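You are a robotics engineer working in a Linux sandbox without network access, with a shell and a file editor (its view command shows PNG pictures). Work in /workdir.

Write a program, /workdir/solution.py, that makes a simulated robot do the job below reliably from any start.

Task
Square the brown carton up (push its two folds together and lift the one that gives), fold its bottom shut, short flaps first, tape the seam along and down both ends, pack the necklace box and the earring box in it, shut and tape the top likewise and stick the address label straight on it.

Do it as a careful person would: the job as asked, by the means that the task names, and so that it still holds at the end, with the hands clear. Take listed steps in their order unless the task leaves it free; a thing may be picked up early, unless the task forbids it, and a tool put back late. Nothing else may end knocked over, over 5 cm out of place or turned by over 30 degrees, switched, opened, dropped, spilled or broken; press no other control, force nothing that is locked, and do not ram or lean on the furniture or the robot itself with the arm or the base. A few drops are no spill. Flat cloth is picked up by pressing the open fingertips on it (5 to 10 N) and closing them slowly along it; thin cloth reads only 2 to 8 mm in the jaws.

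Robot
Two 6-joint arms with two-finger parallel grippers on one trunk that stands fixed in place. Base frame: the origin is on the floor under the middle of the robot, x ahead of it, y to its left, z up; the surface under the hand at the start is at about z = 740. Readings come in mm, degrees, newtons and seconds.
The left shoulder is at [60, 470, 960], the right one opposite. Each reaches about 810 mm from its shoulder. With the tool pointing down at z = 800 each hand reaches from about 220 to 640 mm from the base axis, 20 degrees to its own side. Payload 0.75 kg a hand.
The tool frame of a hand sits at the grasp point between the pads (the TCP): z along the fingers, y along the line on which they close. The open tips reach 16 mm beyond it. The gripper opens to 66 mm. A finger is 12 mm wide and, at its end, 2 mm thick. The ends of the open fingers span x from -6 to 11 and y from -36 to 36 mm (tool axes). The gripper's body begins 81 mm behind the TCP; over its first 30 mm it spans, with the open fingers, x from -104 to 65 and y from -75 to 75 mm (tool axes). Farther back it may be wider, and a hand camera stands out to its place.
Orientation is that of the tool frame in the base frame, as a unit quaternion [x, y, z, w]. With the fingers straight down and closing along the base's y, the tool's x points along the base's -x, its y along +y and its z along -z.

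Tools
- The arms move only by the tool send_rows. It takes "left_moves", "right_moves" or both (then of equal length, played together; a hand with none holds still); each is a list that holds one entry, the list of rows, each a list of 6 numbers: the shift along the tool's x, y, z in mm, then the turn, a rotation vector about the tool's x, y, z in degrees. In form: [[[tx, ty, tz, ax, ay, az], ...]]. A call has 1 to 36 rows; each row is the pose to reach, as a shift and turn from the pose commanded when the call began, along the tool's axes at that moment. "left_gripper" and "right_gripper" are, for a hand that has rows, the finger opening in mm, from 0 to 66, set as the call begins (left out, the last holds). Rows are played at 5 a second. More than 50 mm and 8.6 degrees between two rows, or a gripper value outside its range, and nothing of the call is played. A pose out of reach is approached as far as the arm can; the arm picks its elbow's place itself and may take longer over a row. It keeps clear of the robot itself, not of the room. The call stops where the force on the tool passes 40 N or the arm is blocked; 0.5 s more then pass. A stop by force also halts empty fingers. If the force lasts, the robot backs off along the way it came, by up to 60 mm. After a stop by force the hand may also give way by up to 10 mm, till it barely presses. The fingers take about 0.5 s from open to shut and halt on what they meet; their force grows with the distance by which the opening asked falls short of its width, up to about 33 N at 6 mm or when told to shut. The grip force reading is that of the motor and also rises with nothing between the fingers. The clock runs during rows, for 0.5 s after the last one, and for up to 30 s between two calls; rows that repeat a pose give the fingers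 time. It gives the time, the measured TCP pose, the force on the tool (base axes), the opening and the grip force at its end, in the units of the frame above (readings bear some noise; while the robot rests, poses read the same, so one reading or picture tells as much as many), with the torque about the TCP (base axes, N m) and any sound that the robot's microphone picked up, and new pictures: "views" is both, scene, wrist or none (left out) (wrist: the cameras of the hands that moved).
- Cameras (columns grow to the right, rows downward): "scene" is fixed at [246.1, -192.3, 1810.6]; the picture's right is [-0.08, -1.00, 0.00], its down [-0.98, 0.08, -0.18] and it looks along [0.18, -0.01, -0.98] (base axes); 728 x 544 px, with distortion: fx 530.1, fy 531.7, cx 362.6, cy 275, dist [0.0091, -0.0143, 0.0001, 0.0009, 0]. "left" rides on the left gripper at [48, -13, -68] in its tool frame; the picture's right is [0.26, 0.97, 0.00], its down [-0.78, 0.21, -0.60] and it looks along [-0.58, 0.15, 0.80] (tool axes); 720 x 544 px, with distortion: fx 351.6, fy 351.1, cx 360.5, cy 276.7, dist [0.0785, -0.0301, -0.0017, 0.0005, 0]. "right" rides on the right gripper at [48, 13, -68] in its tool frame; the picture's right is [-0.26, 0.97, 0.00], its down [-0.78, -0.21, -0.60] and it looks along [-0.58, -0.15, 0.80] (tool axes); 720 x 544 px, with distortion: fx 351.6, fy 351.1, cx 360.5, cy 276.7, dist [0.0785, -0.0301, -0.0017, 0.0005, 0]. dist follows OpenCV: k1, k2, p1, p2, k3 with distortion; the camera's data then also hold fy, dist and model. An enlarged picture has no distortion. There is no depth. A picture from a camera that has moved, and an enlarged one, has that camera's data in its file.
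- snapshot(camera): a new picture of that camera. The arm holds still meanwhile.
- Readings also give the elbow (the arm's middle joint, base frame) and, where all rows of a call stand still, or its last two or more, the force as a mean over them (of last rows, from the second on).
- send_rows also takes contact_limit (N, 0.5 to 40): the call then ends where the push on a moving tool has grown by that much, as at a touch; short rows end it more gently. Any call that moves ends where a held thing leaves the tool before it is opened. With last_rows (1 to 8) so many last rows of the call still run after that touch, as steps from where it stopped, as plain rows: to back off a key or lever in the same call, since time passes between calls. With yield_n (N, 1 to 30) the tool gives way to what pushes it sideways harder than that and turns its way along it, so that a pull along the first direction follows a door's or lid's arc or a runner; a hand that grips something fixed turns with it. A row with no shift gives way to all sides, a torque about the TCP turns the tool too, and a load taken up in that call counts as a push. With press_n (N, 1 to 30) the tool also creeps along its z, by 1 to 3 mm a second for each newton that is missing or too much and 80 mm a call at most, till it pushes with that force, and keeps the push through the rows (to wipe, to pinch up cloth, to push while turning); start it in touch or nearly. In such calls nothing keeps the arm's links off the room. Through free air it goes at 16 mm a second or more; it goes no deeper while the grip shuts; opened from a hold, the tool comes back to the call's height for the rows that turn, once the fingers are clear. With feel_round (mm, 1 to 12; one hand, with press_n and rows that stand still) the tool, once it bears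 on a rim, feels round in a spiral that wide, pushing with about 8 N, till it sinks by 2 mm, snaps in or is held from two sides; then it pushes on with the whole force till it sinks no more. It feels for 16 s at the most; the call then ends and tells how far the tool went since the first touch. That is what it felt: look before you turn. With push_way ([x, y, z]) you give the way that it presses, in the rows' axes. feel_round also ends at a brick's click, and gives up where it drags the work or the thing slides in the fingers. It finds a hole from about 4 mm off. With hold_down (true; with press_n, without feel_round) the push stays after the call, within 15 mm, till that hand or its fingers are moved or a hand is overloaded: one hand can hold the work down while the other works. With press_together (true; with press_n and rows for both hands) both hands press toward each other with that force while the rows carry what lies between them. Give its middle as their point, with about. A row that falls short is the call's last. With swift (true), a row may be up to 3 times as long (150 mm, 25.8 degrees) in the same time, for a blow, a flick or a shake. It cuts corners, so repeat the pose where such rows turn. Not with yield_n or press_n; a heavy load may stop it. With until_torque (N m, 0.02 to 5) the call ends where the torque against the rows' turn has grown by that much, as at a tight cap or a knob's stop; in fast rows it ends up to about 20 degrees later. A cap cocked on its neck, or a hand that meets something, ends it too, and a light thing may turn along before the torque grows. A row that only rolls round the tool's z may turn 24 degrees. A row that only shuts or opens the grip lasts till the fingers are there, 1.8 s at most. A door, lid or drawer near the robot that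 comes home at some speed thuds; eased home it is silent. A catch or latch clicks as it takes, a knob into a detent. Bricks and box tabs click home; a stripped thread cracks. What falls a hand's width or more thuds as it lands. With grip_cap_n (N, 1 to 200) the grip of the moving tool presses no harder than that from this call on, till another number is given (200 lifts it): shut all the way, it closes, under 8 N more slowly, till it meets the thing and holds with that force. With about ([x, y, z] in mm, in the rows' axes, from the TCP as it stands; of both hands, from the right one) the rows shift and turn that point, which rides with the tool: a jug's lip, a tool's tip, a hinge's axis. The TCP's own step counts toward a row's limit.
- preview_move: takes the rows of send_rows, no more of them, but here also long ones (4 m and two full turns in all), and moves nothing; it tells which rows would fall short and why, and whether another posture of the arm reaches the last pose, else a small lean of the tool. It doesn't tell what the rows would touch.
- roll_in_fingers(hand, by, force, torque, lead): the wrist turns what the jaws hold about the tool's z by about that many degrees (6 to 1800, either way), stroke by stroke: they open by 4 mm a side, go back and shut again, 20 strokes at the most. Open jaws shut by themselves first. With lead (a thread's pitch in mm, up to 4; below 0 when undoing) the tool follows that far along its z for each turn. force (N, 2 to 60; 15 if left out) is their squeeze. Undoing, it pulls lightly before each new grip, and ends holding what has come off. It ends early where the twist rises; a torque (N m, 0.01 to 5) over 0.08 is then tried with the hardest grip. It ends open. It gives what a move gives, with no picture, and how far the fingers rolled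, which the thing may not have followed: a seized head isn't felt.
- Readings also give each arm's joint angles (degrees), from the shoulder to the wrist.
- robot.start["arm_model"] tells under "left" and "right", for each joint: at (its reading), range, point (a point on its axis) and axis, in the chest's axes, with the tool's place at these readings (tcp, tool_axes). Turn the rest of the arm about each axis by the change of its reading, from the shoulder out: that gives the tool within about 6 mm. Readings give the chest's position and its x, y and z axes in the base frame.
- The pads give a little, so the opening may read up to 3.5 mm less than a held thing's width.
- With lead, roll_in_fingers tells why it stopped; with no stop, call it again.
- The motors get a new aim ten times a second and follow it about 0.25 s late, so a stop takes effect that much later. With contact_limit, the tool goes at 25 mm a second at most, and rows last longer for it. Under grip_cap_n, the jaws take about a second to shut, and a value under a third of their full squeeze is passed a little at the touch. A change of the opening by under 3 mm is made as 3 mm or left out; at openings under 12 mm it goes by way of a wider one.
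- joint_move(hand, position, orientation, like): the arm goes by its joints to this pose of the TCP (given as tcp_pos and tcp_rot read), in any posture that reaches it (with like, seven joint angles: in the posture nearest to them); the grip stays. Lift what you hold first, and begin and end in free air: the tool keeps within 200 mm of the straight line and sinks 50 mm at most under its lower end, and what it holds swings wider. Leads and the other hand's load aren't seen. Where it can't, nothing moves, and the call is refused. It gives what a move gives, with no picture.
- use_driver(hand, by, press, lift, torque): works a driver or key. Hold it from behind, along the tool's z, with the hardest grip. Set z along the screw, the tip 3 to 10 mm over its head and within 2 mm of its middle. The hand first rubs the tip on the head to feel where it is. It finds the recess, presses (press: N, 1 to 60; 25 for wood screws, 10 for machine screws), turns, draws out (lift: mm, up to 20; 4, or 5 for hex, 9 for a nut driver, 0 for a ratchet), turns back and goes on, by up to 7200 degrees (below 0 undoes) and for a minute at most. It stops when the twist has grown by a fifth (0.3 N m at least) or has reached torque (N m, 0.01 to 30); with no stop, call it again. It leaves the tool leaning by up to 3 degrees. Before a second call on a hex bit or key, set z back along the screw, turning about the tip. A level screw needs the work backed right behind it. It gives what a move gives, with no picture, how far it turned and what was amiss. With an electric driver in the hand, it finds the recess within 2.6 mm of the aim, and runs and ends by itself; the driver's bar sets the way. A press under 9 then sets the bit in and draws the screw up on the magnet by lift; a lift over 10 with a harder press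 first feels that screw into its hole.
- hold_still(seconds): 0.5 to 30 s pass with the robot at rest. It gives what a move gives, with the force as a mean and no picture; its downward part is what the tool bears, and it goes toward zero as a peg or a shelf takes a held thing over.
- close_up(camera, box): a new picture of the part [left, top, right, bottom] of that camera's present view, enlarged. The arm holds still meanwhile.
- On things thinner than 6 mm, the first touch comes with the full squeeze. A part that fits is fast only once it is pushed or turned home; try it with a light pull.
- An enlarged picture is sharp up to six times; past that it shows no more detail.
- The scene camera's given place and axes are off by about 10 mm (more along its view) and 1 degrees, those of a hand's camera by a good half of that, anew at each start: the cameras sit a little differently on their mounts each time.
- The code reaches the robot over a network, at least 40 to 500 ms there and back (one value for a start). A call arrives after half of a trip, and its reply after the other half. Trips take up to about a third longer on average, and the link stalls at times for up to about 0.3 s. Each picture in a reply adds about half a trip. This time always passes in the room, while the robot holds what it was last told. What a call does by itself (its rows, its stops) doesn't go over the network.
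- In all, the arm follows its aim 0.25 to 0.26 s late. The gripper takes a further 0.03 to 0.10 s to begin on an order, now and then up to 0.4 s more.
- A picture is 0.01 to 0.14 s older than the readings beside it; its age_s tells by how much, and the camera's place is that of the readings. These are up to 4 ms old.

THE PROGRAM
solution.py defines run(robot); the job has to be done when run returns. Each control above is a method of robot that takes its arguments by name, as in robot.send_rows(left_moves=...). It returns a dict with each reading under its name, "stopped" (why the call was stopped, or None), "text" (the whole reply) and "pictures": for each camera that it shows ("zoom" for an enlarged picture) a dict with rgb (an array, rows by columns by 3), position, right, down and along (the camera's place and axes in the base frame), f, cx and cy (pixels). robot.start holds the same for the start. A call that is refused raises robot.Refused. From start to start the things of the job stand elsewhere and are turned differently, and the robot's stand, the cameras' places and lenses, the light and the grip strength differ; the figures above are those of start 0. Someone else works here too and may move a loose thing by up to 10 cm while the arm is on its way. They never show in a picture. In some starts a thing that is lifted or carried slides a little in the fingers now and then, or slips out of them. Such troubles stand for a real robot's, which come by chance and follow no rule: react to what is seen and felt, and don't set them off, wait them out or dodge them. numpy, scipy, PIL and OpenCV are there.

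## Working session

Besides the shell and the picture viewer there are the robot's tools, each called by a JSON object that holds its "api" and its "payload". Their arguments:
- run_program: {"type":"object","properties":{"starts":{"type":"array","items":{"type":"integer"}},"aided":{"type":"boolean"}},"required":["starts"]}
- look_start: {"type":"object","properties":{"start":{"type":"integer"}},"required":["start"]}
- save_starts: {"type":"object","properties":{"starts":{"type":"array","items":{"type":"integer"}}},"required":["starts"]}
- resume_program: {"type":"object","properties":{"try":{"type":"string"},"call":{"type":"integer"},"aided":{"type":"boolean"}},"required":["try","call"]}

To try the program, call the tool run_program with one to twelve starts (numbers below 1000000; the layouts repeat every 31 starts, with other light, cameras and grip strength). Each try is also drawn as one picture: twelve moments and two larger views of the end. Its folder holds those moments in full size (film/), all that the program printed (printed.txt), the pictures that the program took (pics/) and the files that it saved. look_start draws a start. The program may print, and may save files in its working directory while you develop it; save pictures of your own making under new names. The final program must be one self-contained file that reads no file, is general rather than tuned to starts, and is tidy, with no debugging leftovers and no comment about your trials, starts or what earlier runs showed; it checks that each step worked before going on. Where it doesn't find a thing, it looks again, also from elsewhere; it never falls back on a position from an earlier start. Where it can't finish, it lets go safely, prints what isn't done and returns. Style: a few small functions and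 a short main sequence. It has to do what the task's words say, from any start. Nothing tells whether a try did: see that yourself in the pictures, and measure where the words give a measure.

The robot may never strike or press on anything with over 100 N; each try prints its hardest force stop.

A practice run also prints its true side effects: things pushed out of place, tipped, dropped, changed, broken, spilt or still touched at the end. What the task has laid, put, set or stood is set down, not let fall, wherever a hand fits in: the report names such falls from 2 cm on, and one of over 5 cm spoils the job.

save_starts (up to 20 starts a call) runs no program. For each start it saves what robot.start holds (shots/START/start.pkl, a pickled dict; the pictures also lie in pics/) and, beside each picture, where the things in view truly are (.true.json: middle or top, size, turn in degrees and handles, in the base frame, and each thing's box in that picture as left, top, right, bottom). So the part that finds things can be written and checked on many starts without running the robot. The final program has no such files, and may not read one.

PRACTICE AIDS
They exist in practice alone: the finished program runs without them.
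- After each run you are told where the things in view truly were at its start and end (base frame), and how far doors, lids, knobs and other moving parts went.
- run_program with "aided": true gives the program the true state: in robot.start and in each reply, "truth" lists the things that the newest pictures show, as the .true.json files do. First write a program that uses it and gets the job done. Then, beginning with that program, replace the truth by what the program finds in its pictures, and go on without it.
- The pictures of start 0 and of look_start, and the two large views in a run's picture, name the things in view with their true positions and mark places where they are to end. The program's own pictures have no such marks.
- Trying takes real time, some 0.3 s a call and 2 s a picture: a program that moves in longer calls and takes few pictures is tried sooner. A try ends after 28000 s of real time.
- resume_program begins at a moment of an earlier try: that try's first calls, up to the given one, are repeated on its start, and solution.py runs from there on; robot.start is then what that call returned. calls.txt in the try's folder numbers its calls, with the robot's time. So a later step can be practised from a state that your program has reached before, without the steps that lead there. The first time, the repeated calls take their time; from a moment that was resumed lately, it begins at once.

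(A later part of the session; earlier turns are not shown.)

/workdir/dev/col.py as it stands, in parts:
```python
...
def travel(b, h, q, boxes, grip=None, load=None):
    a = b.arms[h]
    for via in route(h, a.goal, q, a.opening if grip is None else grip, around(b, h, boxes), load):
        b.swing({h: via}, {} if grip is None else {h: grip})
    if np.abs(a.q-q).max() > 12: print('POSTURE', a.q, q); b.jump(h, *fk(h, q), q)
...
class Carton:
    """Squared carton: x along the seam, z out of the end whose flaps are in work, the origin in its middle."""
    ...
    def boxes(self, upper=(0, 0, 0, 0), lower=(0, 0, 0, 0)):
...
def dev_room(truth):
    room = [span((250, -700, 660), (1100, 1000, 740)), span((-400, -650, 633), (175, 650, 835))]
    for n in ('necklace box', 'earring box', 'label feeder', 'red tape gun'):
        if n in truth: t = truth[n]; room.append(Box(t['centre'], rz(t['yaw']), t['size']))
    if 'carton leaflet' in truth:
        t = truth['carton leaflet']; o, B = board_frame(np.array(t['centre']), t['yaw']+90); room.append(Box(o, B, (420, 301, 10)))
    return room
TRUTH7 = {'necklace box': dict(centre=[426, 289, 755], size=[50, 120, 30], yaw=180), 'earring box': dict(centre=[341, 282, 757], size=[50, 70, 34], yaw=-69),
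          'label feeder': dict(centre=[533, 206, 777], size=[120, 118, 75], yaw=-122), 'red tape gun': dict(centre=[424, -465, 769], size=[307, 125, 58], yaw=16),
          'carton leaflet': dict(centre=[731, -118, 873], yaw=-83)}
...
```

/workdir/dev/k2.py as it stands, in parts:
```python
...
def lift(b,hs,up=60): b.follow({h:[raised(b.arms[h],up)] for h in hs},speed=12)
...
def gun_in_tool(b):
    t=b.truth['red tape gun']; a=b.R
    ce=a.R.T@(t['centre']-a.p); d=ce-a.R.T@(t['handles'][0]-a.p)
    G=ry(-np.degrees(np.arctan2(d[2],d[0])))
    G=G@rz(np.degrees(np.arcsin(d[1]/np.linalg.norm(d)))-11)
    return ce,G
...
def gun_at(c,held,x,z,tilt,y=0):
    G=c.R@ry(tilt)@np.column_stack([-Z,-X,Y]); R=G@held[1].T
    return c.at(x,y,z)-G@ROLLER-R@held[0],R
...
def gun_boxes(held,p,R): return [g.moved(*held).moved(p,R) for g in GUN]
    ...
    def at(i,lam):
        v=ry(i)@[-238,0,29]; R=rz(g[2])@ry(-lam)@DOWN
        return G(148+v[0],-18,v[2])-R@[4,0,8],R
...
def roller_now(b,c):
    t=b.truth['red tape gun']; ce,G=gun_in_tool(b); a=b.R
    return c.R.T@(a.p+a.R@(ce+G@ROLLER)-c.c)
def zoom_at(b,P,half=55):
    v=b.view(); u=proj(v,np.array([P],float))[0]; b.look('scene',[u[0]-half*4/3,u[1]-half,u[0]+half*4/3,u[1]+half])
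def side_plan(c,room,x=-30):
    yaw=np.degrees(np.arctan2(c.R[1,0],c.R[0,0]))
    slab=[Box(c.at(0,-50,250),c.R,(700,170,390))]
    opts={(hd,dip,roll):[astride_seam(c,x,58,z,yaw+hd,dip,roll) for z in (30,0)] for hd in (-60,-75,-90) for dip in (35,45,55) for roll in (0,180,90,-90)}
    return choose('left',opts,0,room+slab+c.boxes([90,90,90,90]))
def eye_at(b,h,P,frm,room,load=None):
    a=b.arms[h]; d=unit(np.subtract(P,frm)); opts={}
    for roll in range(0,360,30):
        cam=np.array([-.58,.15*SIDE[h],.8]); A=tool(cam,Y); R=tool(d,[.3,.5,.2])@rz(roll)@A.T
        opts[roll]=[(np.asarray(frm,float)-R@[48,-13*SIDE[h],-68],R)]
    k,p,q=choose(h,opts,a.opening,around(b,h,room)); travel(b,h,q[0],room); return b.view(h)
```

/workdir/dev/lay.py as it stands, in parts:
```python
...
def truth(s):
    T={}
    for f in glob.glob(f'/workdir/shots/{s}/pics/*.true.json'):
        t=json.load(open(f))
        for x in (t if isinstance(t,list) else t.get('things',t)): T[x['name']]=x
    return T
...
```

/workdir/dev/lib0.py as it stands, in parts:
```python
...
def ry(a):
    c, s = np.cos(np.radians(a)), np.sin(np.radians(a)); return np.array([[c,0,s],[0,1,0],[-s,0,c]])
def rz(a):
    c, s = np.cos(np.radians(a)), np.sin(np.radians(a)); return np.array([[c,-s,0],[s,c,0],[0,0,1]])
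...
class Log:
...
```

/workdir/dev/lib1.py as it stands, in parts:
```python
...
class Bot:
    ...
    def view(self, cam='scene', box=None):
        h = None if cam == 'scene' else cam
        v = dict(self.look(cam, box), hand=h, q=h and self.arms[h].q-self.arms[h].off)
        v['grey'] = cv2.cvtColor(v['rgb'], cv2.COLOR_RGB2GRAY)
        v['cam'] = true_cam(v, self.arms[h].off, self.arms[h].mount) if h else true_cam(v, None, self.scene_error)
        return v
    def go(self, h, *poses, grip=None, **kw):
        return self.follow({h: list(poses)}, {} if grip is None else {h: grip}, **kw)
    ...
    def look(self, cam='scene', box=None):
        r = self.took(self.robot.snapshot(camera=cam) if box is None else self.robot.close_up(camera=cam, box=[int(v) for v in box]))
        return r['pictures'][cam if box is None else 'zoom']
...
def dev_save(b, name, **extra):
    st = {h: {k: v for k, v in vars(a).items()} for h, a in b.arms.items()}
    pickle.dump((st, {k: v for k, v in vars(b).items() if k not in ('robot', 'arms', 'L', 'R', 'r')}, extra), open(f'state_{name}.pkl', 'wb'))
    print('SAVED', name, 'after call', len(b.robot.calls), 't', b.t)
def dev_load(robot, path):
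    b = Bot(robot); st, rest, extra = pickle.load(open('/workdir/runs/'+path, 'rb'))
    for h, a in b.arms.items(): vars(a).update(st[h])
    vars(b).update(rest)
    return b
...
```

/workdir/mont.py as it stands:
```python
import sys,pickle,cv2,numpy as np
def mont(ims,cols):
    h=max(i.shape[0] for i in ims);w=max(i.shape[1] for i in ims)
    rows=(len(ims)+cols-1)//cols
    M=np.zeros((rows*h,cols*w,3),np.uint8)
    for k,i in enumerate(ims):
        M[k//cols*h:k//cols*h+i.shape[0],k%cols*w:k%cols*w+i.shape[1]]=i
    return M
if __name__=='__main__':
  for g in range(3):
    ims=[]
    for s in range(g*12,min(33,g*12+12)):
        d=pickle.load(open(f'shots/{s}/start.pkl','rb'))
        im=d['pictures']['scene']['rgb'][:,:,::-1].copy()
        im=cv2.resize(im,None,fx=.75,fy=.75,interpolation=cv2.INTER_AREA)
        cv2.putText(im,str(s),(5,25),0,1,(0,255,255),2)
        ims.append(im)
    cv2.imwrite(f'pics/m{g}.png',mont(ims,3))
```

{"api": "resume_program", "payload": {"try": "056_start7", "call": 212, "aided": true}}

```text
start 7: the program ran to its end; ended at 490 s after 16 calls; force stops 0; side effects: tape gun is still touched; picture: runs/057_start7/film.png
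truly, at the start (base frame, mm): brown carton middle [415.0, -60.0, 742.0], turned -89.0 degrees; necklace box middle [366.0, 119.0, 755.0], turned -120.0 degrees; brown carton inside top [371.0, -61.0, 818.0], turned -89.0 degrees; earring box middle [341.0, 282.0, 757.0], turned -69.0 degrees; address label middle [501.0, 226.0, 815.0], turned -122.0 degrees; label feeder middle [533.0, 206.0, 777.0], turned -122.0 degrees; brown carton left bottom flap middle [330.0, -32.0, 748.0], turned to 0.0 degrees (shut 90.0, open 0.0); brown carton front bottom flap middle [327.0, -62.0, 742.0], turned to 0.0 degrees (shut 90.0, open 0.0); brown carton left wall middle [415.0, -30.0, 748.0], turned to 2.0 degrees (shut 90.0, open 0.0); brown carton back bottom flap middle [330.0, -212.0, 751.0], turned to 0.0 degrees (shut 90.0, open 0.0); brown carton back wall middle [419.0, -210.0, 751.0], turned to 178.0 degrees (shut 90.0, open 0.0); brown carton left top flap middle [500.0, -28.0, 748.0], turned to 0.0 degrees (shut 90.0, open 0.0); brown carton front top flap middle [504.0, -58.0, 742.0], turned to 0.0 degrees (shut 90.0, open 0.0); brown carton back top flap middle [508.0, -208.0, 751.0], turned to 0.0 degrees (shut 90.0, open 0.0); duster middle [336.0, 502.0, 760.0], its own corners [[322.0, 521.0, 741.0], [285.0, 430.0, 746.0], [390.0, 440.0, 741.0], [392.0, 612.0, 741.0]], 18% lying open
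truly, at the end (base frame, mm): brown carton middle [354.0, -72.0, 866.0], turned -39.0 degrees; necklace box middle [426.0, 289.0, 755.0], turned 180.0 degrees; brown carton inside top [403.0, -13.0, 911.0], turned -39.0 degrees; earring box middle [341.0, 282.0, 757.0], turned -69.0 degrees; address label middle [501.0, 226.0, 815.0], turned -122.0 degrees; red tape gun middle [360.0, -234.0, 1068.0], turned -52.0 degrees; brown carton left wall middle [322.0, 53.0, 866.0], turned to 87.5 degrees (shut 90.0, open 0.0); brown carton left bottom flap middle [351.0, 28.0, 913.0], turned to 90.0 degrees (shut 90.0, open 0.0); brown carton back bottom flap middle [432.0, 13.0, 917.0], turned to 90.3 degrees (shut 90.0, open 0.0); brown carton left top flap middle [323.0, 53.0, 782.0], turned to 1.2 degrees (shut 90.0, open 0.0); brown carton back wall middle [456.0, 43.0, 866.0], turned to 92.5 degrees (shut 90.0, open 0.0); brown carton front bottom flap middle [378.0, -43.0, 917.0], turned to 90.2 degrees (shut 90.0, open 0.0); brown carton back top flap middle [456.0, 42.0, 778.0], turned to 1.3 degrees (shut 90.0, open 0.0); brown carton right bottom flap middle [459.0, -57.0, 912.0], turned to 91.7 degrees (shut 90.0, open 0.0); brown carton front top flap middle [355.0, -71.0, 778.0], turned to 1.3 degrees (shut 90.0, open 0.0); label feeder middle [533.0, 206.0, 777.0], turned -122.0 degrees
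truly, parts that move: brown carton left bottom flap turns from 90 (shut) to 0 (open) degrees: 0 at the start, 0 to 90 on the way, 90 at the end; brown carton front bottom flap turns from 90 (shut) to 0 (open) degrees: 0 at the start, 0 to 90.3 on the way, 90.2 at the end; brown carton left wall turns from 90 (shut) to 0 (open) degrees: 2 at the start, 2 to 87.6 on the way, 87.5 at the end; brown carton back bottom flap turns from 90 (shut) to 0 (open) degrees: 0 at the start, 0 to 90.3 on the way, 90.3 at the end; brown carton back wall turns from 90 (shut) to 0 (open) degrees: 178 at the start, 92.4 to 178 on the way, 92.5 at the end; brown carton left top flap turns from 90 (shut) to 0 (open) degrees: 0 at the start, 0 to 1.2 on the way, 1.2 at the end; brown carton front top flap turns from 90 (shut) to 0 (open) degrees: 0 at the start, 0 to 3.4 on the way, 1.3 at the end; brown carton back top flap turns from 90 (shut) to 0 (open) degrees: 0 at the start, 0 to 1.3 on the way, 1.3 at the end
off roller [124.9   0.6  25. ] tilt 56 e [ 2.3 -3.8  1.2] [354.0, -72.0, 866.0]
press roller [123.6  -2.1  12.3] tilt 56 e [ 2.5 -6.5  0.6] [354.0, -72.0, 866.0]
30 roller [123.4  -0.2  -7.4] tilt 56 e [ 2.9 -5.9 -2.4] [354.0, -72.0, 866.0]
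5 roller [124.7  -2.1 -30.5] tilt 56 e [ 2.6 -5.6  1.2] [354.0, -72.0, 866.0]
  EXTRA 480.4 send_rows {'heard': 'snap'}
away roller [ 163.8 -199.3   65.3] tilt -4 e [-0.9  0.2  0.5] [354.0, -72.0, 866.0]
   choose left 30 score 30 [ 49.   3. 107.   9.  58. -51.] [ 49.   3. 107.   9.  58. -51.]
  EXTRA None close_up {'3.03 times; it has an f, cx and cy of its own': ''}
SAVED tape4 after call 16 t 488.7
```

```bash
cd /workdir; python3 - <<'E'
import cv2,glob
from mont import mont
fs=sorted(glob.glob('runs/057_start7/pics/*left.png'))+sorted(glob.glob('runs/057_start7/pics/*zoom.png'))
cv2.imwrite('pics/a.png',mont([cv2.imread(f) for f in fs],2))
E
```

```text
(no output)
```

View /workdir/pics/a.png

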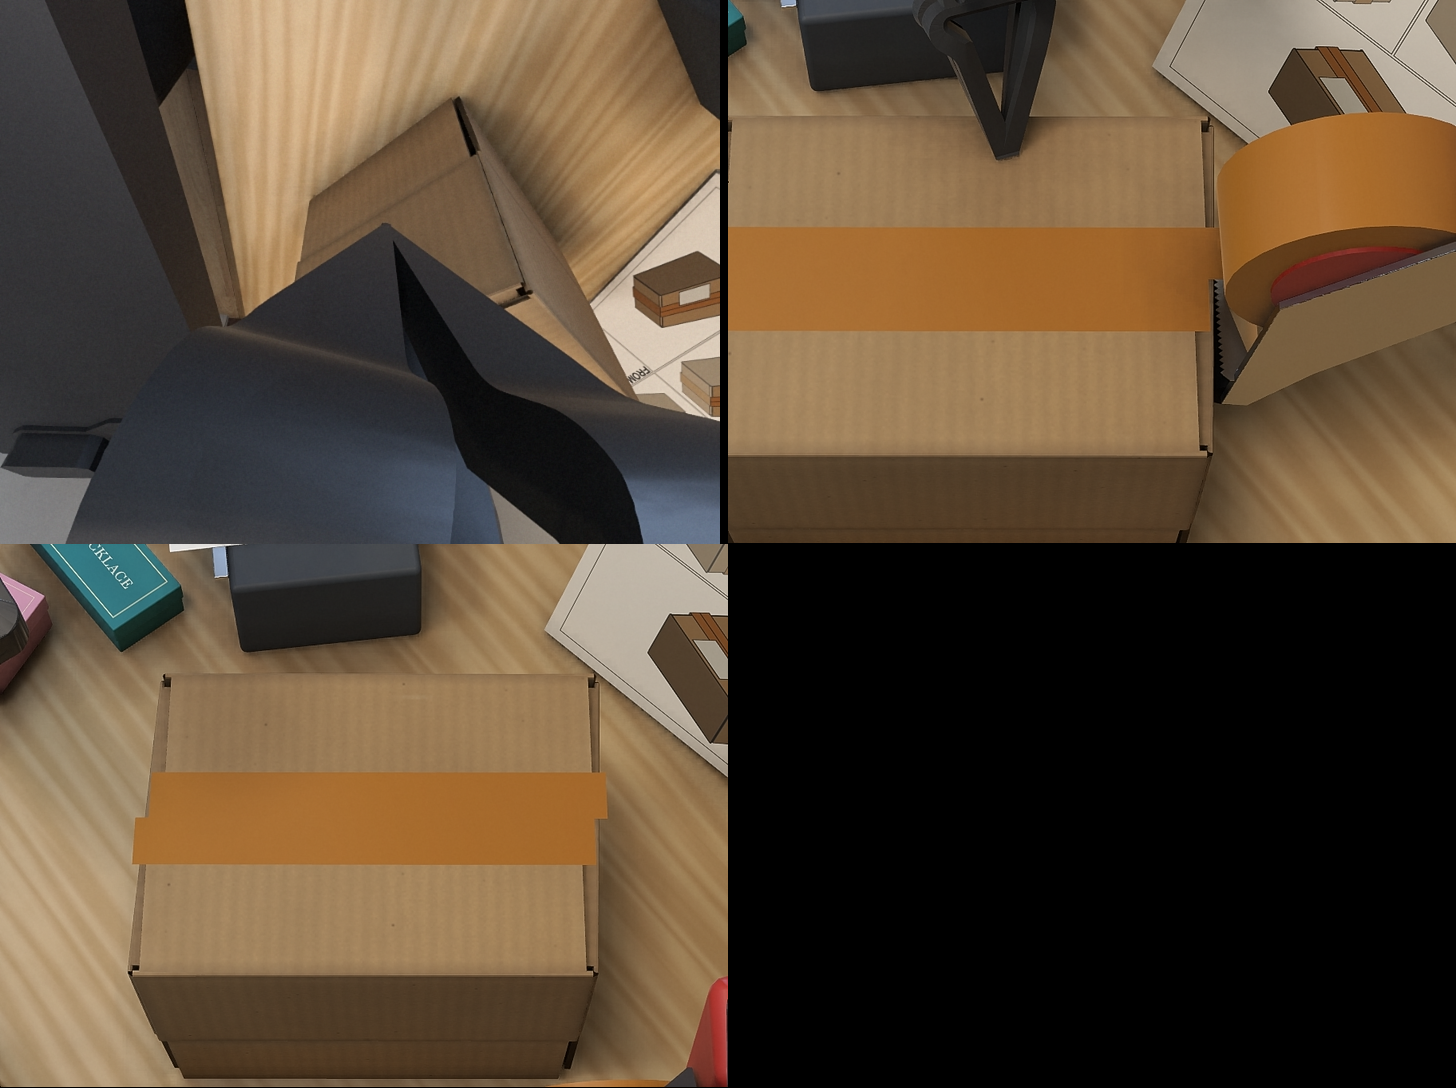

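```bash
cd /workdir; sed -i 's/cam=np.array(\[-.58,.15\*SIDE\[h\],.8\])/cam=np.array([-.25,.06*SIDE[h],1.05])/; s/k,p,q=choose(h,opts,a.opening,around(b,h,room)); travel(b,h,q\[0\],room)/k,p,q=choose(h,opts,66,around(b,h,room)); travel(b,h,q[0],room,66)/' dev/k2.py
cat > dev/e28.py <<'E'
c=Carton((403,-13,865.5),rz(-39))
def run(robot):
    robot=Log(robot); b=dev_load(robot,'057_start7/state_tape4.pkl')
    room=dev_room({k:v for k,v in TRUTH7.items() if 'gun' not in k})+c.boxes([90]*4)
    eye_at(b,'left',c.at(-108,0,20),c.at(-260,80,130),room)
    held=(np.array([68.6,20.6,67.9]),ry(-40))
    b.go('right',gun_at(c,held,230,60,0,-130),speed=10); b.view('right')
E
./mk k1 k2 e28
```

```text
(no output)
```

{"api": "resume_program", "payload": {"try": "057_start7", "call": 228, "aided": true}}

```text
start 7: the program ran to its end; ended at 496 s after 4 calls; force stops 0; side effects: tape gun is still touched; picture: runs/058_start7/film.png
truly, at the start (base frame, mm): brown carton middle [415.0, -60.0, 742.0], turned -89.0 degrees; necklace box middle [366.0, 119.0, 755.0], turned -120.0 degrees; brown carton inside top [371.0, -61.0, 818.0], turned -89.0 degrees; earring box middle [341.0, 282.0, 757.0], turned -69.0 degrees; address label middle [501.0, 226.0, 815.0], turned -122.0 degrees; label feeder middle [533.0, 206.0, 777.0], turned -122.0 degrees; brown carton left bottom flap middle [330.0, -32.0, 748.0], turned to 0.0 degrees (shut 90.0, open 0.0); brown carton front bottom flap middle [327.0, -62.0, 742.0], turned to 0.0 degrees (shut 90.0, open 0.0); brown carton left wall middle [415.0, -30.0, 748.0], turned to 2.0 degrees (shut 90.0, open 0.0); brown carton back bottom flap middle [330.0, -212.0, 751.0], turned to 0.0 degrees (shut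 90.0, open 0.0); brown carton back wall middle [419.0, -210.0, 751.0], turned to 178.0 degrees (shut 90.0, open 0.0); brown carton left top flap middle [500.0, -28.0, 748.0], turned to 0.0 degrees (shut 90.0, open 0.0); brown carton front top flap middle [504.0, -58.0, 742.0], turned to 0.0 degrees (shut 90.0, open 0.0); brown carton back top flap middle [508.0, -208.0, 751.0], turned to 0.0 degrees (shut 90.0, open 0.0); duster middle [336.0, 502.0, 760.0], its own corners [[322.0, 521.0, 741.0], [285.0, 430.0, 746.0], [390.0, 440.0, 741.0], [392.0, 612.0, 741.0]], 18% lying open
truly, at the end (base frame, mm): brown carton middle [354.0, -72.0, 866.0], turned -39.0 degrees; necklace box middle [426.0, 289.0, 755.0], turned 180.0 degrees; brown carton inside top [403.0, -13.0, 911.0], turned -39.0 degrees; earring box middle [341.0, 282.0, 757.0], turned -69.0 degrees; address label middle [501.0, 226.0, 815.0], turned -122.0 degrees; red tape gun middle [468.0, -229.0, 1063.0], turned -53.0 degrees; brown carton left wall middle [322.0, 53.0, 866.0], turned to 87.5 degrees (shut 90.0, open 0.0); brown carton left bottom flap middle [351.0, 28.0, 913.0], turned to 90.0 degrees (shut 90.0, open 0.0); brown carton back bottom flap middle [432.0, 13.0, 917.0], turned to 90.3 degrees (shut 90.0, open 0.0); brown carton front bottom flap middle [378.0, -43.0, 917.0], turned to 90.2 degrees (shut 90.0, open 0.0); brown carton left top flap middle [323.0, 53.0, 782.0], turned to 1.2 degrees (shut 90.0, open 0.0); brown carton back wall middle [456.0, 43.0, 866.0], turned to 92.5 degrees (shut 90.0, open 0.0); brown carton right bottom flap middle [459.0, -57.0, 912.0], turned to 91.7 degrees (shut 90.0, open 0.0); brown carton back top flap middle [456.0, 42.0, 778.0], turned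 to 1.3 degrees (shut 90.0, open 0.0); brown carton front top flap middle [355.0, -71.0, 778.0], turned to 1.3 degrees (shut 90.0, open 0.0); label feeder middle [533.0, 206.0, 777.0], turned -122.0 degrees
truly, parts that move: brown carton left bottom flap turns from 90 (shut) to 0 (open) degrees: 0 at the start, 0 to 90 on the way, 90 at the end; brown carton front bottom flap turns from 90 (shut) to 0 (open) degrees: 0 at the start, 0 to 90.2 on the way, 90.2 at the end; brown carton left wall turns from 90 (shut) to 0 (open) degrees: 2 at the start, 2 to 87.5 on the way, 87.5 at the end; brown carton back bottom flap turns from 90 (shut) to 0 (open) degrees: 0 at the start, 0 to 90.3 on the way, 90.3 at the end; brown carton back wall turns from 90 (shut) to 0 (open) degrees: 178 at the start, 92.5 to 178 on the way, 92.5 at the end; brown carton left top flap turns from 90 (shut) to 0 (open) degrees: 0 at the start, 0 to 1.2 on the way, 1.2 at the end; brown carton front top flap turns from 90 (shut) to 0 (open) degrees: 0 at the start, 0 to 3.2 on the way, 1.3 at the end; brown carton back top flap turns from 90 (shut) to 0 (open) degrees: 0 at the start, 0 to 1.3 on the way, 1.3 at the end
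   choose left 0 score 29 [ 46. -10. 128.  42.  27. -54.] [ 46. -10. 128.  42.  27. -54.]
```

```bash
cd /workdir; ./show 058 -2: 2 1
```

```text
2 pictures
```

View /workdir/pics/a.png

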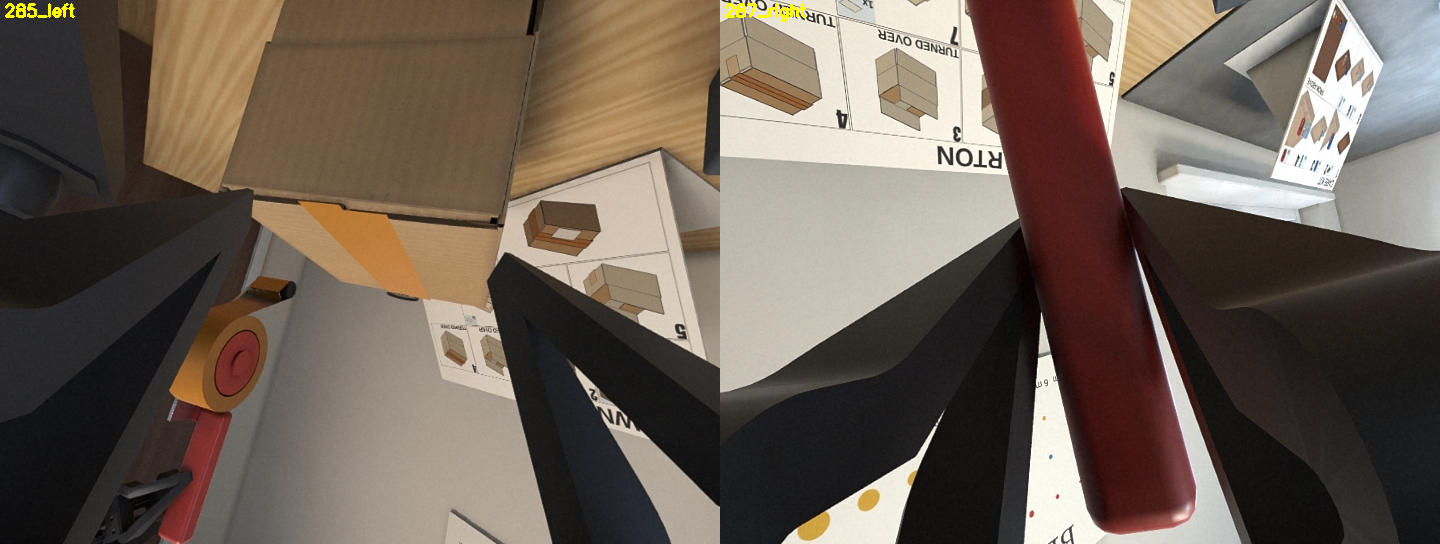

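```bash
cd /workdir
cat > dev/e29.py <<'E'
c=Carton((405,-15,865.5),rz(-39))
def run(robot):
    robot=Log(robot); b=dev_load(robot,'054_start7/state_gun.pkl')
    held=gun_in_tool(b)
    def rep(t):
        b.look(); t_=b.truth['red tape gun']; d=c.R.T@np.subtract(t_['handles'][0],t_['centre'])
        print(t,'roller',roller_now(b,c),'tilt',round(np.degrees(np.arctan2(d[0],d[2]))-11),'e',b.R.p-b.R.aim[0],b.R.q-b.R.goal,b.R.opening,b.truth['brown carton']['centre'])
    G=lambda *a:gun_at(c,held,*a)
    b.go('right',*[G(*a) for a in [(150,90,0,-250),(-30,90,0,-140),(-150,80,0,-40),(-160,5,0,0),(-130,5,0)]],speed=20,turn=3); rep('pre'); dev_save(b,'wall')
    for i in (15,25,35):
        b.go('right',G(-120+i,5,0),speed=5); rep(i); b.go('right',G(-120+i,40,0),speed=5); rep('up'); b.go('right',G(-120+i,5,0),speed=5)
    b.go('right',G(-150,5,0),speed=5); rep('off')
E
./mk k1 k2 e29
```

```text
(no output)
```

{"api": "resume_program", "payload": {"try": "054_start7", "call": 170, "aided": true}}

```text
start 7: the program ran to its end; ended at 429 s after 20 calls; force stops 0; side effects: carton back bottom is still touched; carton front bottom is still touched; tape gun is still touched; picture: runs/059_start7/film.png
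truly, at the start (base frame, mm): brown carton middle [415.0, -60.0, 742.0], turned -89.0 degrees; necklace box middle [366.0, 119.0, 755.0], turned -120.0 degrees; brown carton inside top [371.0, -61.0, 818.0], turned -89.0 degrees; earring box middle [341.0, 282.0, 757.0], turned -69.0 degrees; address label middle [501.0, 226.0, 815.0], turned -122.0 degrees; label feeder middle [533.0, 206.0, 777.0], turned -122.0 degrees; brown carton left bottom flap middle [330.0, -32.0, 748.0], turned to 0.0 degrees (shut 90.0, open 0.0); brown carton front bottom flap middle [327.0, -62.0, 742.0], turned to 0.0 degrees (shut 90.0, open 0.0); brown carton left wall middle [415.0, -30.0, 748.0], turned to 2.0 degrees (shut 90.0, open 0.0); brown carton back bottom flap middle [330.0, -212.0, 751.0], turned to 0.0 degrees (shut 90.0, open 0.0); brown carton back wall middle [419.0, -210.0, 751.0], turned to 178.0 degrees (shut 90.0, open 0.0); brown carton left top flap middle [500.0, -28.0, 748.0], turned to 0.0 degrees (shut 90.0, open 0.0); brown carton front top flap middle [504.0, -58.0, 742.0], turned to 0.0 degrees (shut 90.0, open 0.0); brown carton back top flap middle [508.0, -208.0, 751.0], turned to 0.0 degrees (shut 90.0, open 0.0); duster middle [336.0, 502.0, 760.0], its own corners [[322.0, 521.0, 741.0], [285.0, 430.0, 746.0], [390.0, 440.0, 741.0], [392.0, 612.0, 741.0]], 18% lying open
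truly, at the end (base frame, mm): brown carton middle [354.0, -72.0, 866.0], turned -39.0 degrees; necklace box middle [426.0, 289.0, 755.0], turned 180.0 degrees; earring box middle [341.0, 282.0, 757.0], turned -69.0 degrees; address label middle [501.0, 226.0, 815.0], turned -122.0 degrees; brown carton right bottom flap middle [460.0, -57.0, 912.0], turned to 91.7 degrees (shut 90.0, open 0.0); brown carton back bottom flap middle [432.0, 13.0, 917.0], turned to 89.6 degrees (shut 90.0, open 0.0); brown carton front bottom flap middle [379.0, -43.0, 917.0], turned to 90.3 degrees (shut 90.0, open 0.0); brown carton right wall middle [488.0, -82.0, 866.0], turned to 87.6 degrees (shut 90.0, open 0.0); brown carton back wall middle [456.0, 43.0, 866.0], turned to 92.4 degrees (shut 90.0, open 0.0); brown carton left bottom flap middle [351.0, 27.0, 913.0], turned to 90.0 degrees (shut 90.0, open 0.0); red tape gun middle [255.0, 110.0, 994.0], turned 133.0 degrees; brown carton right top flap middle [488.0, -83.0, 782.0], turned to 0.0 degrees (shut 90.0, open 0.0); brown carton left wall middle [323.0, 53.0, 866.0], turned to 87.6 degrees (shut 90.0, open 0.0); brown carton front top flap middle [356.0, -71.0, 778.0], turned to 3.3 degrees (shut 90.0, open 0.0); label feeder middle [533.0, 206.0, 777.0], turned -122.0 degrees; carton leaflet middle [731.0, -118.0, 873.0], turned -83.0 degrees
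truly, parts that move: brown carton left bottom flap turns from 90 (shut) to 0 (open) degrees: 0 at the start, 0 to 90 on the way, 90 at the end; brown carton front bottom flap turns from 90 (shut) to 0 (open) degrees: 0 at the start, 0 to 90.3 on the way, 90.3 at the end; brown carton left wall turns from 90 (shut) to 0 (open) degrees: 2 at the start, 2 to 87.6 on the way, 87.6 at the end; brown carton back bottom flap turns from 90 (shut) to 0 (open) degrees: 0 at the start, 0 to 89.6 on the way, 89.6 at the end; brown carton back wall turns from 90 (shut) to 0 (open) degrees: 178 at the start, 92.4 to 178 on the way, 92.4 at the end; brown carton left top flap turns from 90 (shut) to 0 (open) degrees: 0 at the start, 0 to 0 on the way, 0 at the end; brown carton front top flap turns from 90 (shut) to 0 (open) degrees: 0 at the start, 0 to 3.3 on the way, 3.3 at the end; brown carton back top flap turns from 90 (shut) to 0 (open) degrees: 0 at the start, 0 to 0 on the way, 0 at the end
pre roller [-125.4   -2.1  -15.9] tilt 0 e [  0.5   0.9 -11.1] [-0.   0.8  0.5 -0.1 -0.1  0.1] 21.9 [355.0, -72.0, 866.0]
SAVED wall after call 3 t 404.6
15 roller [-123.3   -4.7  -16.9] tilt 4 e [ -5.7   4.  -11. ] [0.4 0.9 0.1 1.4 0.1 1.2] 21.9 [355.0, -72.0, 866.0]
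up roller [-120.5   -1.6   22.4] tilt 3 e [-4.1  3.2 -7.7] [ 0.4  0.5  0.2  0.4 -0.   2. ] 21.9 [355.0, -72.0, 866.0]
25 roller [-122.1   -3.8  -17. ] tilt 6 e [ -6.7   5.  -11.1] [ 0.6  1.  -0.1  1.1  0.4  1.7] 22.1 [355.0, -72.0, 866.0]
up roller [-122.9   -0.9   19.7] tilt 6 e [-5.8  4.3 -9.3] [ 0.4  0.5  0.6  0.9 -0.5  1.9] 22.1 [355.0, -72.0, 866.0]
35 roller [-122.6   -2.1  -16.3] tilt 8 e [-8.5  5.  -9.8] [0.8 0.7 0.2 1.  0.1 2.4] 22.5 [354.0, -72.0, 866.0]
up roller [-122.5   -0.2   21.7] tilt 8 e [-7.6  5.1 -7. ] [ 0.6  0.4  0.3  1.  -0.2  2. ] 22.5 [354.0, -72.0, 866.0]
off roller [-147.3    3.4  -13.2] tilt 0 e [-0.4  1.  -8.2] [ 0.1  0.7 -0.1 -0.1  0.5  0. ] 21.9 [354.0, -72.0, 866.0]
```

```bash
cd /workdir; cat > dev/e30.py <<'E'
c=Carton((403,-13,865.5),rz(-39))
def run(robot):
    robot=Log(robot); b=dev_load(robot,'055_start7/state_tape1.pkl')
    room=dev_room({k:v for k,v in TRUTH7.items() if 'gun' not in k})
    held=(np.array([68.6,20.6,67.9]),ry(-40)); 
    def rep(t):
        b.look(); t_=b.truth['red tape gun']; d=c.R.T@np.subtract(t_['handles'][0],t_['centre'])
        print(t,'roller',roller_now(b,c),'tilt',round(np.degrees(np.arctan2(d[0],d[2]))-11),'e',b.R.p-b.R.aim[0])
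    G=lambda *a:gun_at(c,held,*a)
    b.go('right',G(-105,66,0),G(-105,76,0),G(-85,76,0),G(-75,62,0),G(-65,62,0),speed=5)
    lift(b,['left'],50)
    k,p,q=side_plan(c,room,20); travel(b,'left',q[0],room+c.boxes([90]*4)+gun_boxes(held,*b.R.aim),0); b.go('left',p[1],(p[1][0]-8*Z,p[1][1]),speed=6)
    dev_save(b,'side')
    b.go('right',G(-65,82,0),G(-45,79,0),speed=5); rep('up')
    for x,z in ((-25,76),(-5,74),(15,72),(35,70)):
        b.go('right',G(x-18,z,0),G(x,z,0),speed=5); rep(z)
    zoom_at(b,c.at(0,0,50),80)
    b.go('right',G(35,80,0),G(50,80,-30),G(50,60,-30),speed=5); rep('back tilt'); b.go('right',G(95,60,-30),speed=5); rep('back tilt')
    b.go('right',G(95,90,-20),G(150,90,0,-150),speed=10); zoom_at(b,c.at(0,0,50),80)
E
./mk k1 k2 e30
```

```text
(no output)
```

{"api": "resume_program", "payload": {"try": "055_start7", "call": 188, "aided": true}}

```text
start 7: the program ran to its end; ended at 465 s after 24 calls; force stops 0; side effects: carton back bottom is still touched; tape gun is still touched; picture: runs/060_start7/film.png
truly, at the start (base frame, mm): brown carton middle [415.0, -60.0, 742.0], turned -89.0 degrees; necklace box middle [366.0, 119.0, 755.0], turned -120.0 degrees; brown carton inside top [371.0, -61.0, 818.0], turned -89.0 degrees; earring box middle [341.0, 282.0, 757.0], turned -69.0 degrees; address label middle [501.0, 226.0, 815.0], turned -122.0 degrees; label feeder middle [533.0, 206.0, 777.0], turned -122.0 degrees; brown carton left bottom flap middle [330.0, -32.0, 748.0], turned to 0.0 degrees (shut 90.0, open 0.0); brown carton front bottom flap middle [327.0, -62.0, 742.0], turned to 0.0 degrees (shut 90.0, open 0.0); brown carton left wall middle [415.0, -30.0, 748.0], turned to 2.0 degrees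 (shut 90.0, open 0.0); brown carton back bottom flap middle [330.0, -212.0, 751.0], turned to 0.0 degrees (shut 90.0, open 0.0); brown carton back wall middle [419.0, -210.0, 751.0], turned to 178.0 degrees (shut 90.0, open 0.0); brown carton left top flap middle [500.0, -28.0, 748.0], turned to 0.0 degrees (shut 90.0, open 0.0); brown carton front top flap middle [504.0, -58.0, 742.0], turned to 0.0 degrees (shut 90.0, open 0.0); brown carton back top flap middle [508.0, -208.0, 751.0], turned to 0.0 degrees (shut 90.0, open 0.0); duster middle [336.0, 502.0, 760.0], its own corners [[322.0, 521.0, 741.0], [285.0, 430.0, 746.0], [390.0, 440.0, 741.0], [392.0, 612.0, 741.0]], 18% lying open
truly, at the end (base frame, mm): brown carton middle [353.0, -73.0, 866.0], turned -39.0 degrees; necklace box middle [426.0, 289.0, 755.0], turned 180.0 degrees; brown carton inside top [401.0, -14.0, 911.0], turned -39.0 degrees; earring box middle [341.0, 282.0, 757.0], turned -69.0 degrees; address label middle [501.0, 226.0, 815.0], turned -122.0 degrees; brown carton back bottom flap middle [431.0, 12.0, 917.0], turned to 90.3 degrees (shut 90.0, open 0.0); brown carton back wall middle [455.0, 42.0, 866.0], turned to 92.5 degrees (shut 90.0, open 0.0); brown carton right bottom flap middle [458.0, -58.0, 912.0], turned to 91.7 degrees (shut 90.0, open 0.0); brown carton front bottom flap middle [377.0, -44.0, 917.0], turned to 90.2 degrees (shut 90.0, open 0.0); brown carton left bottom flap middle [350.0, 27.0, 913.0], turned to 90.0 degrees (shut 90.0, open 0.0); red tape gun middle [389.0, -195.0, 1094.0], turned -90.0 degrees; brown carton right wall middle [486.0, -84.0, 866.0], turned to 87.5 degrees (shut 90.0, open 0.0); brown carton left wall middle [321.0, 52.0, 866.0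], turned to 87.5 degrees (shut 90.0, open 0.0); brown carton left top flap middle [322.0, 52.0, 782.0], turned to 1.2 degrees (shut 90.0, open 0.0); brown carton front top flap middle [354.0, -72.0, 778.0], turned to 3.2 degrees (shut 90.0, open 0.0); label feeder middle [533.0, 206.0, 777.0], turned -122.0 degrees
truly, parts that move: brown carton left bottom flap turns from 90 (shut) to 0 (open) degrees: 0 at the start, 0 to 90 on the way, 90 at the end; brown carton front bottom flap turns from 90 (shut) to 0 (open) degrees: 0 at the start, 0 to 90.3 on the way, 90.2 at the end; brown carton left wall turns from 90 (shut) to 0 (open) degrees: 2 at the start, 2 to 87.6 on the way, 87.5 at the end; brown carton back bottom flap turns from 90 (shut) to 0 (open) degrees: 0 at the start, 0 to 90.3 on the way, 90.3 at the end; brown carton back wall turns from 90 (shut) to 0 (open) degrees: 178 at the start, 92.4 to 178 on the way, 92.5 at the end; brown carton left top flap turns from 90 (shut) to 0 (open) degrees: 0 at the start, 0 to 1.2 on the way, 1.2 at the end; brown carton front top flap turns from 90 (shut) to 0 (open) degrees: 0 at the start, 0 to 3.4 on the way, 3.2 at the end; brown carton back top flap turns from 90 (shut) to 0 (open) degrees: 0 at the start, 0 to 0 on the way, 0 at the end
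  EXTRA 425.6 send_rows {'heard': 'rip'}
   choose left [-75  45 -90] score 15 [34. 46. 48. 45. 80.  4.] [34. 47. 52. 46. 76.  1.]
SAVED side after call 5 t 434.7
up roller [-42.9  -4.4  71.2] tilt 0 e [ 0.6 -0.1 -2.8]
76 roller [-22.1  -2.1  69.4] tilt 0 e [ 0.4  1.2 -2.6]
74 roller [-4.9 -2.4 67.7] tilt 0 e [ 0.4  0.5 -1.4]
72 roller [19.1 -1.5 65.9] tilt -1 e [-0.4  0.1 -1.8]
  EXTRA 445.9 send_rows {'heard': 'snap'}
70 roller [36.  -1.1 66.1] tilt 0 e [0.1 0.4 0.2]
  EXTRA None close_up {'3.40 times; it has an f, cx and cy of its own': ''}
  EXTRA 453.9 send_rows {'heard': 'rip'}
back tilt roller [57.2  0.4 65.2] tilt -31 e [-0.7  0.2  4.2]
back tilt roller [102.    0.4  65.5] tilt -31 e [-0.2 -1.1  5.4]
  EXTRA 463.8 send_rows {'heard': 'snap'}
  EXTRA None close_up {'3.40 times; it has an f, cx and cy of its own': ''}
```

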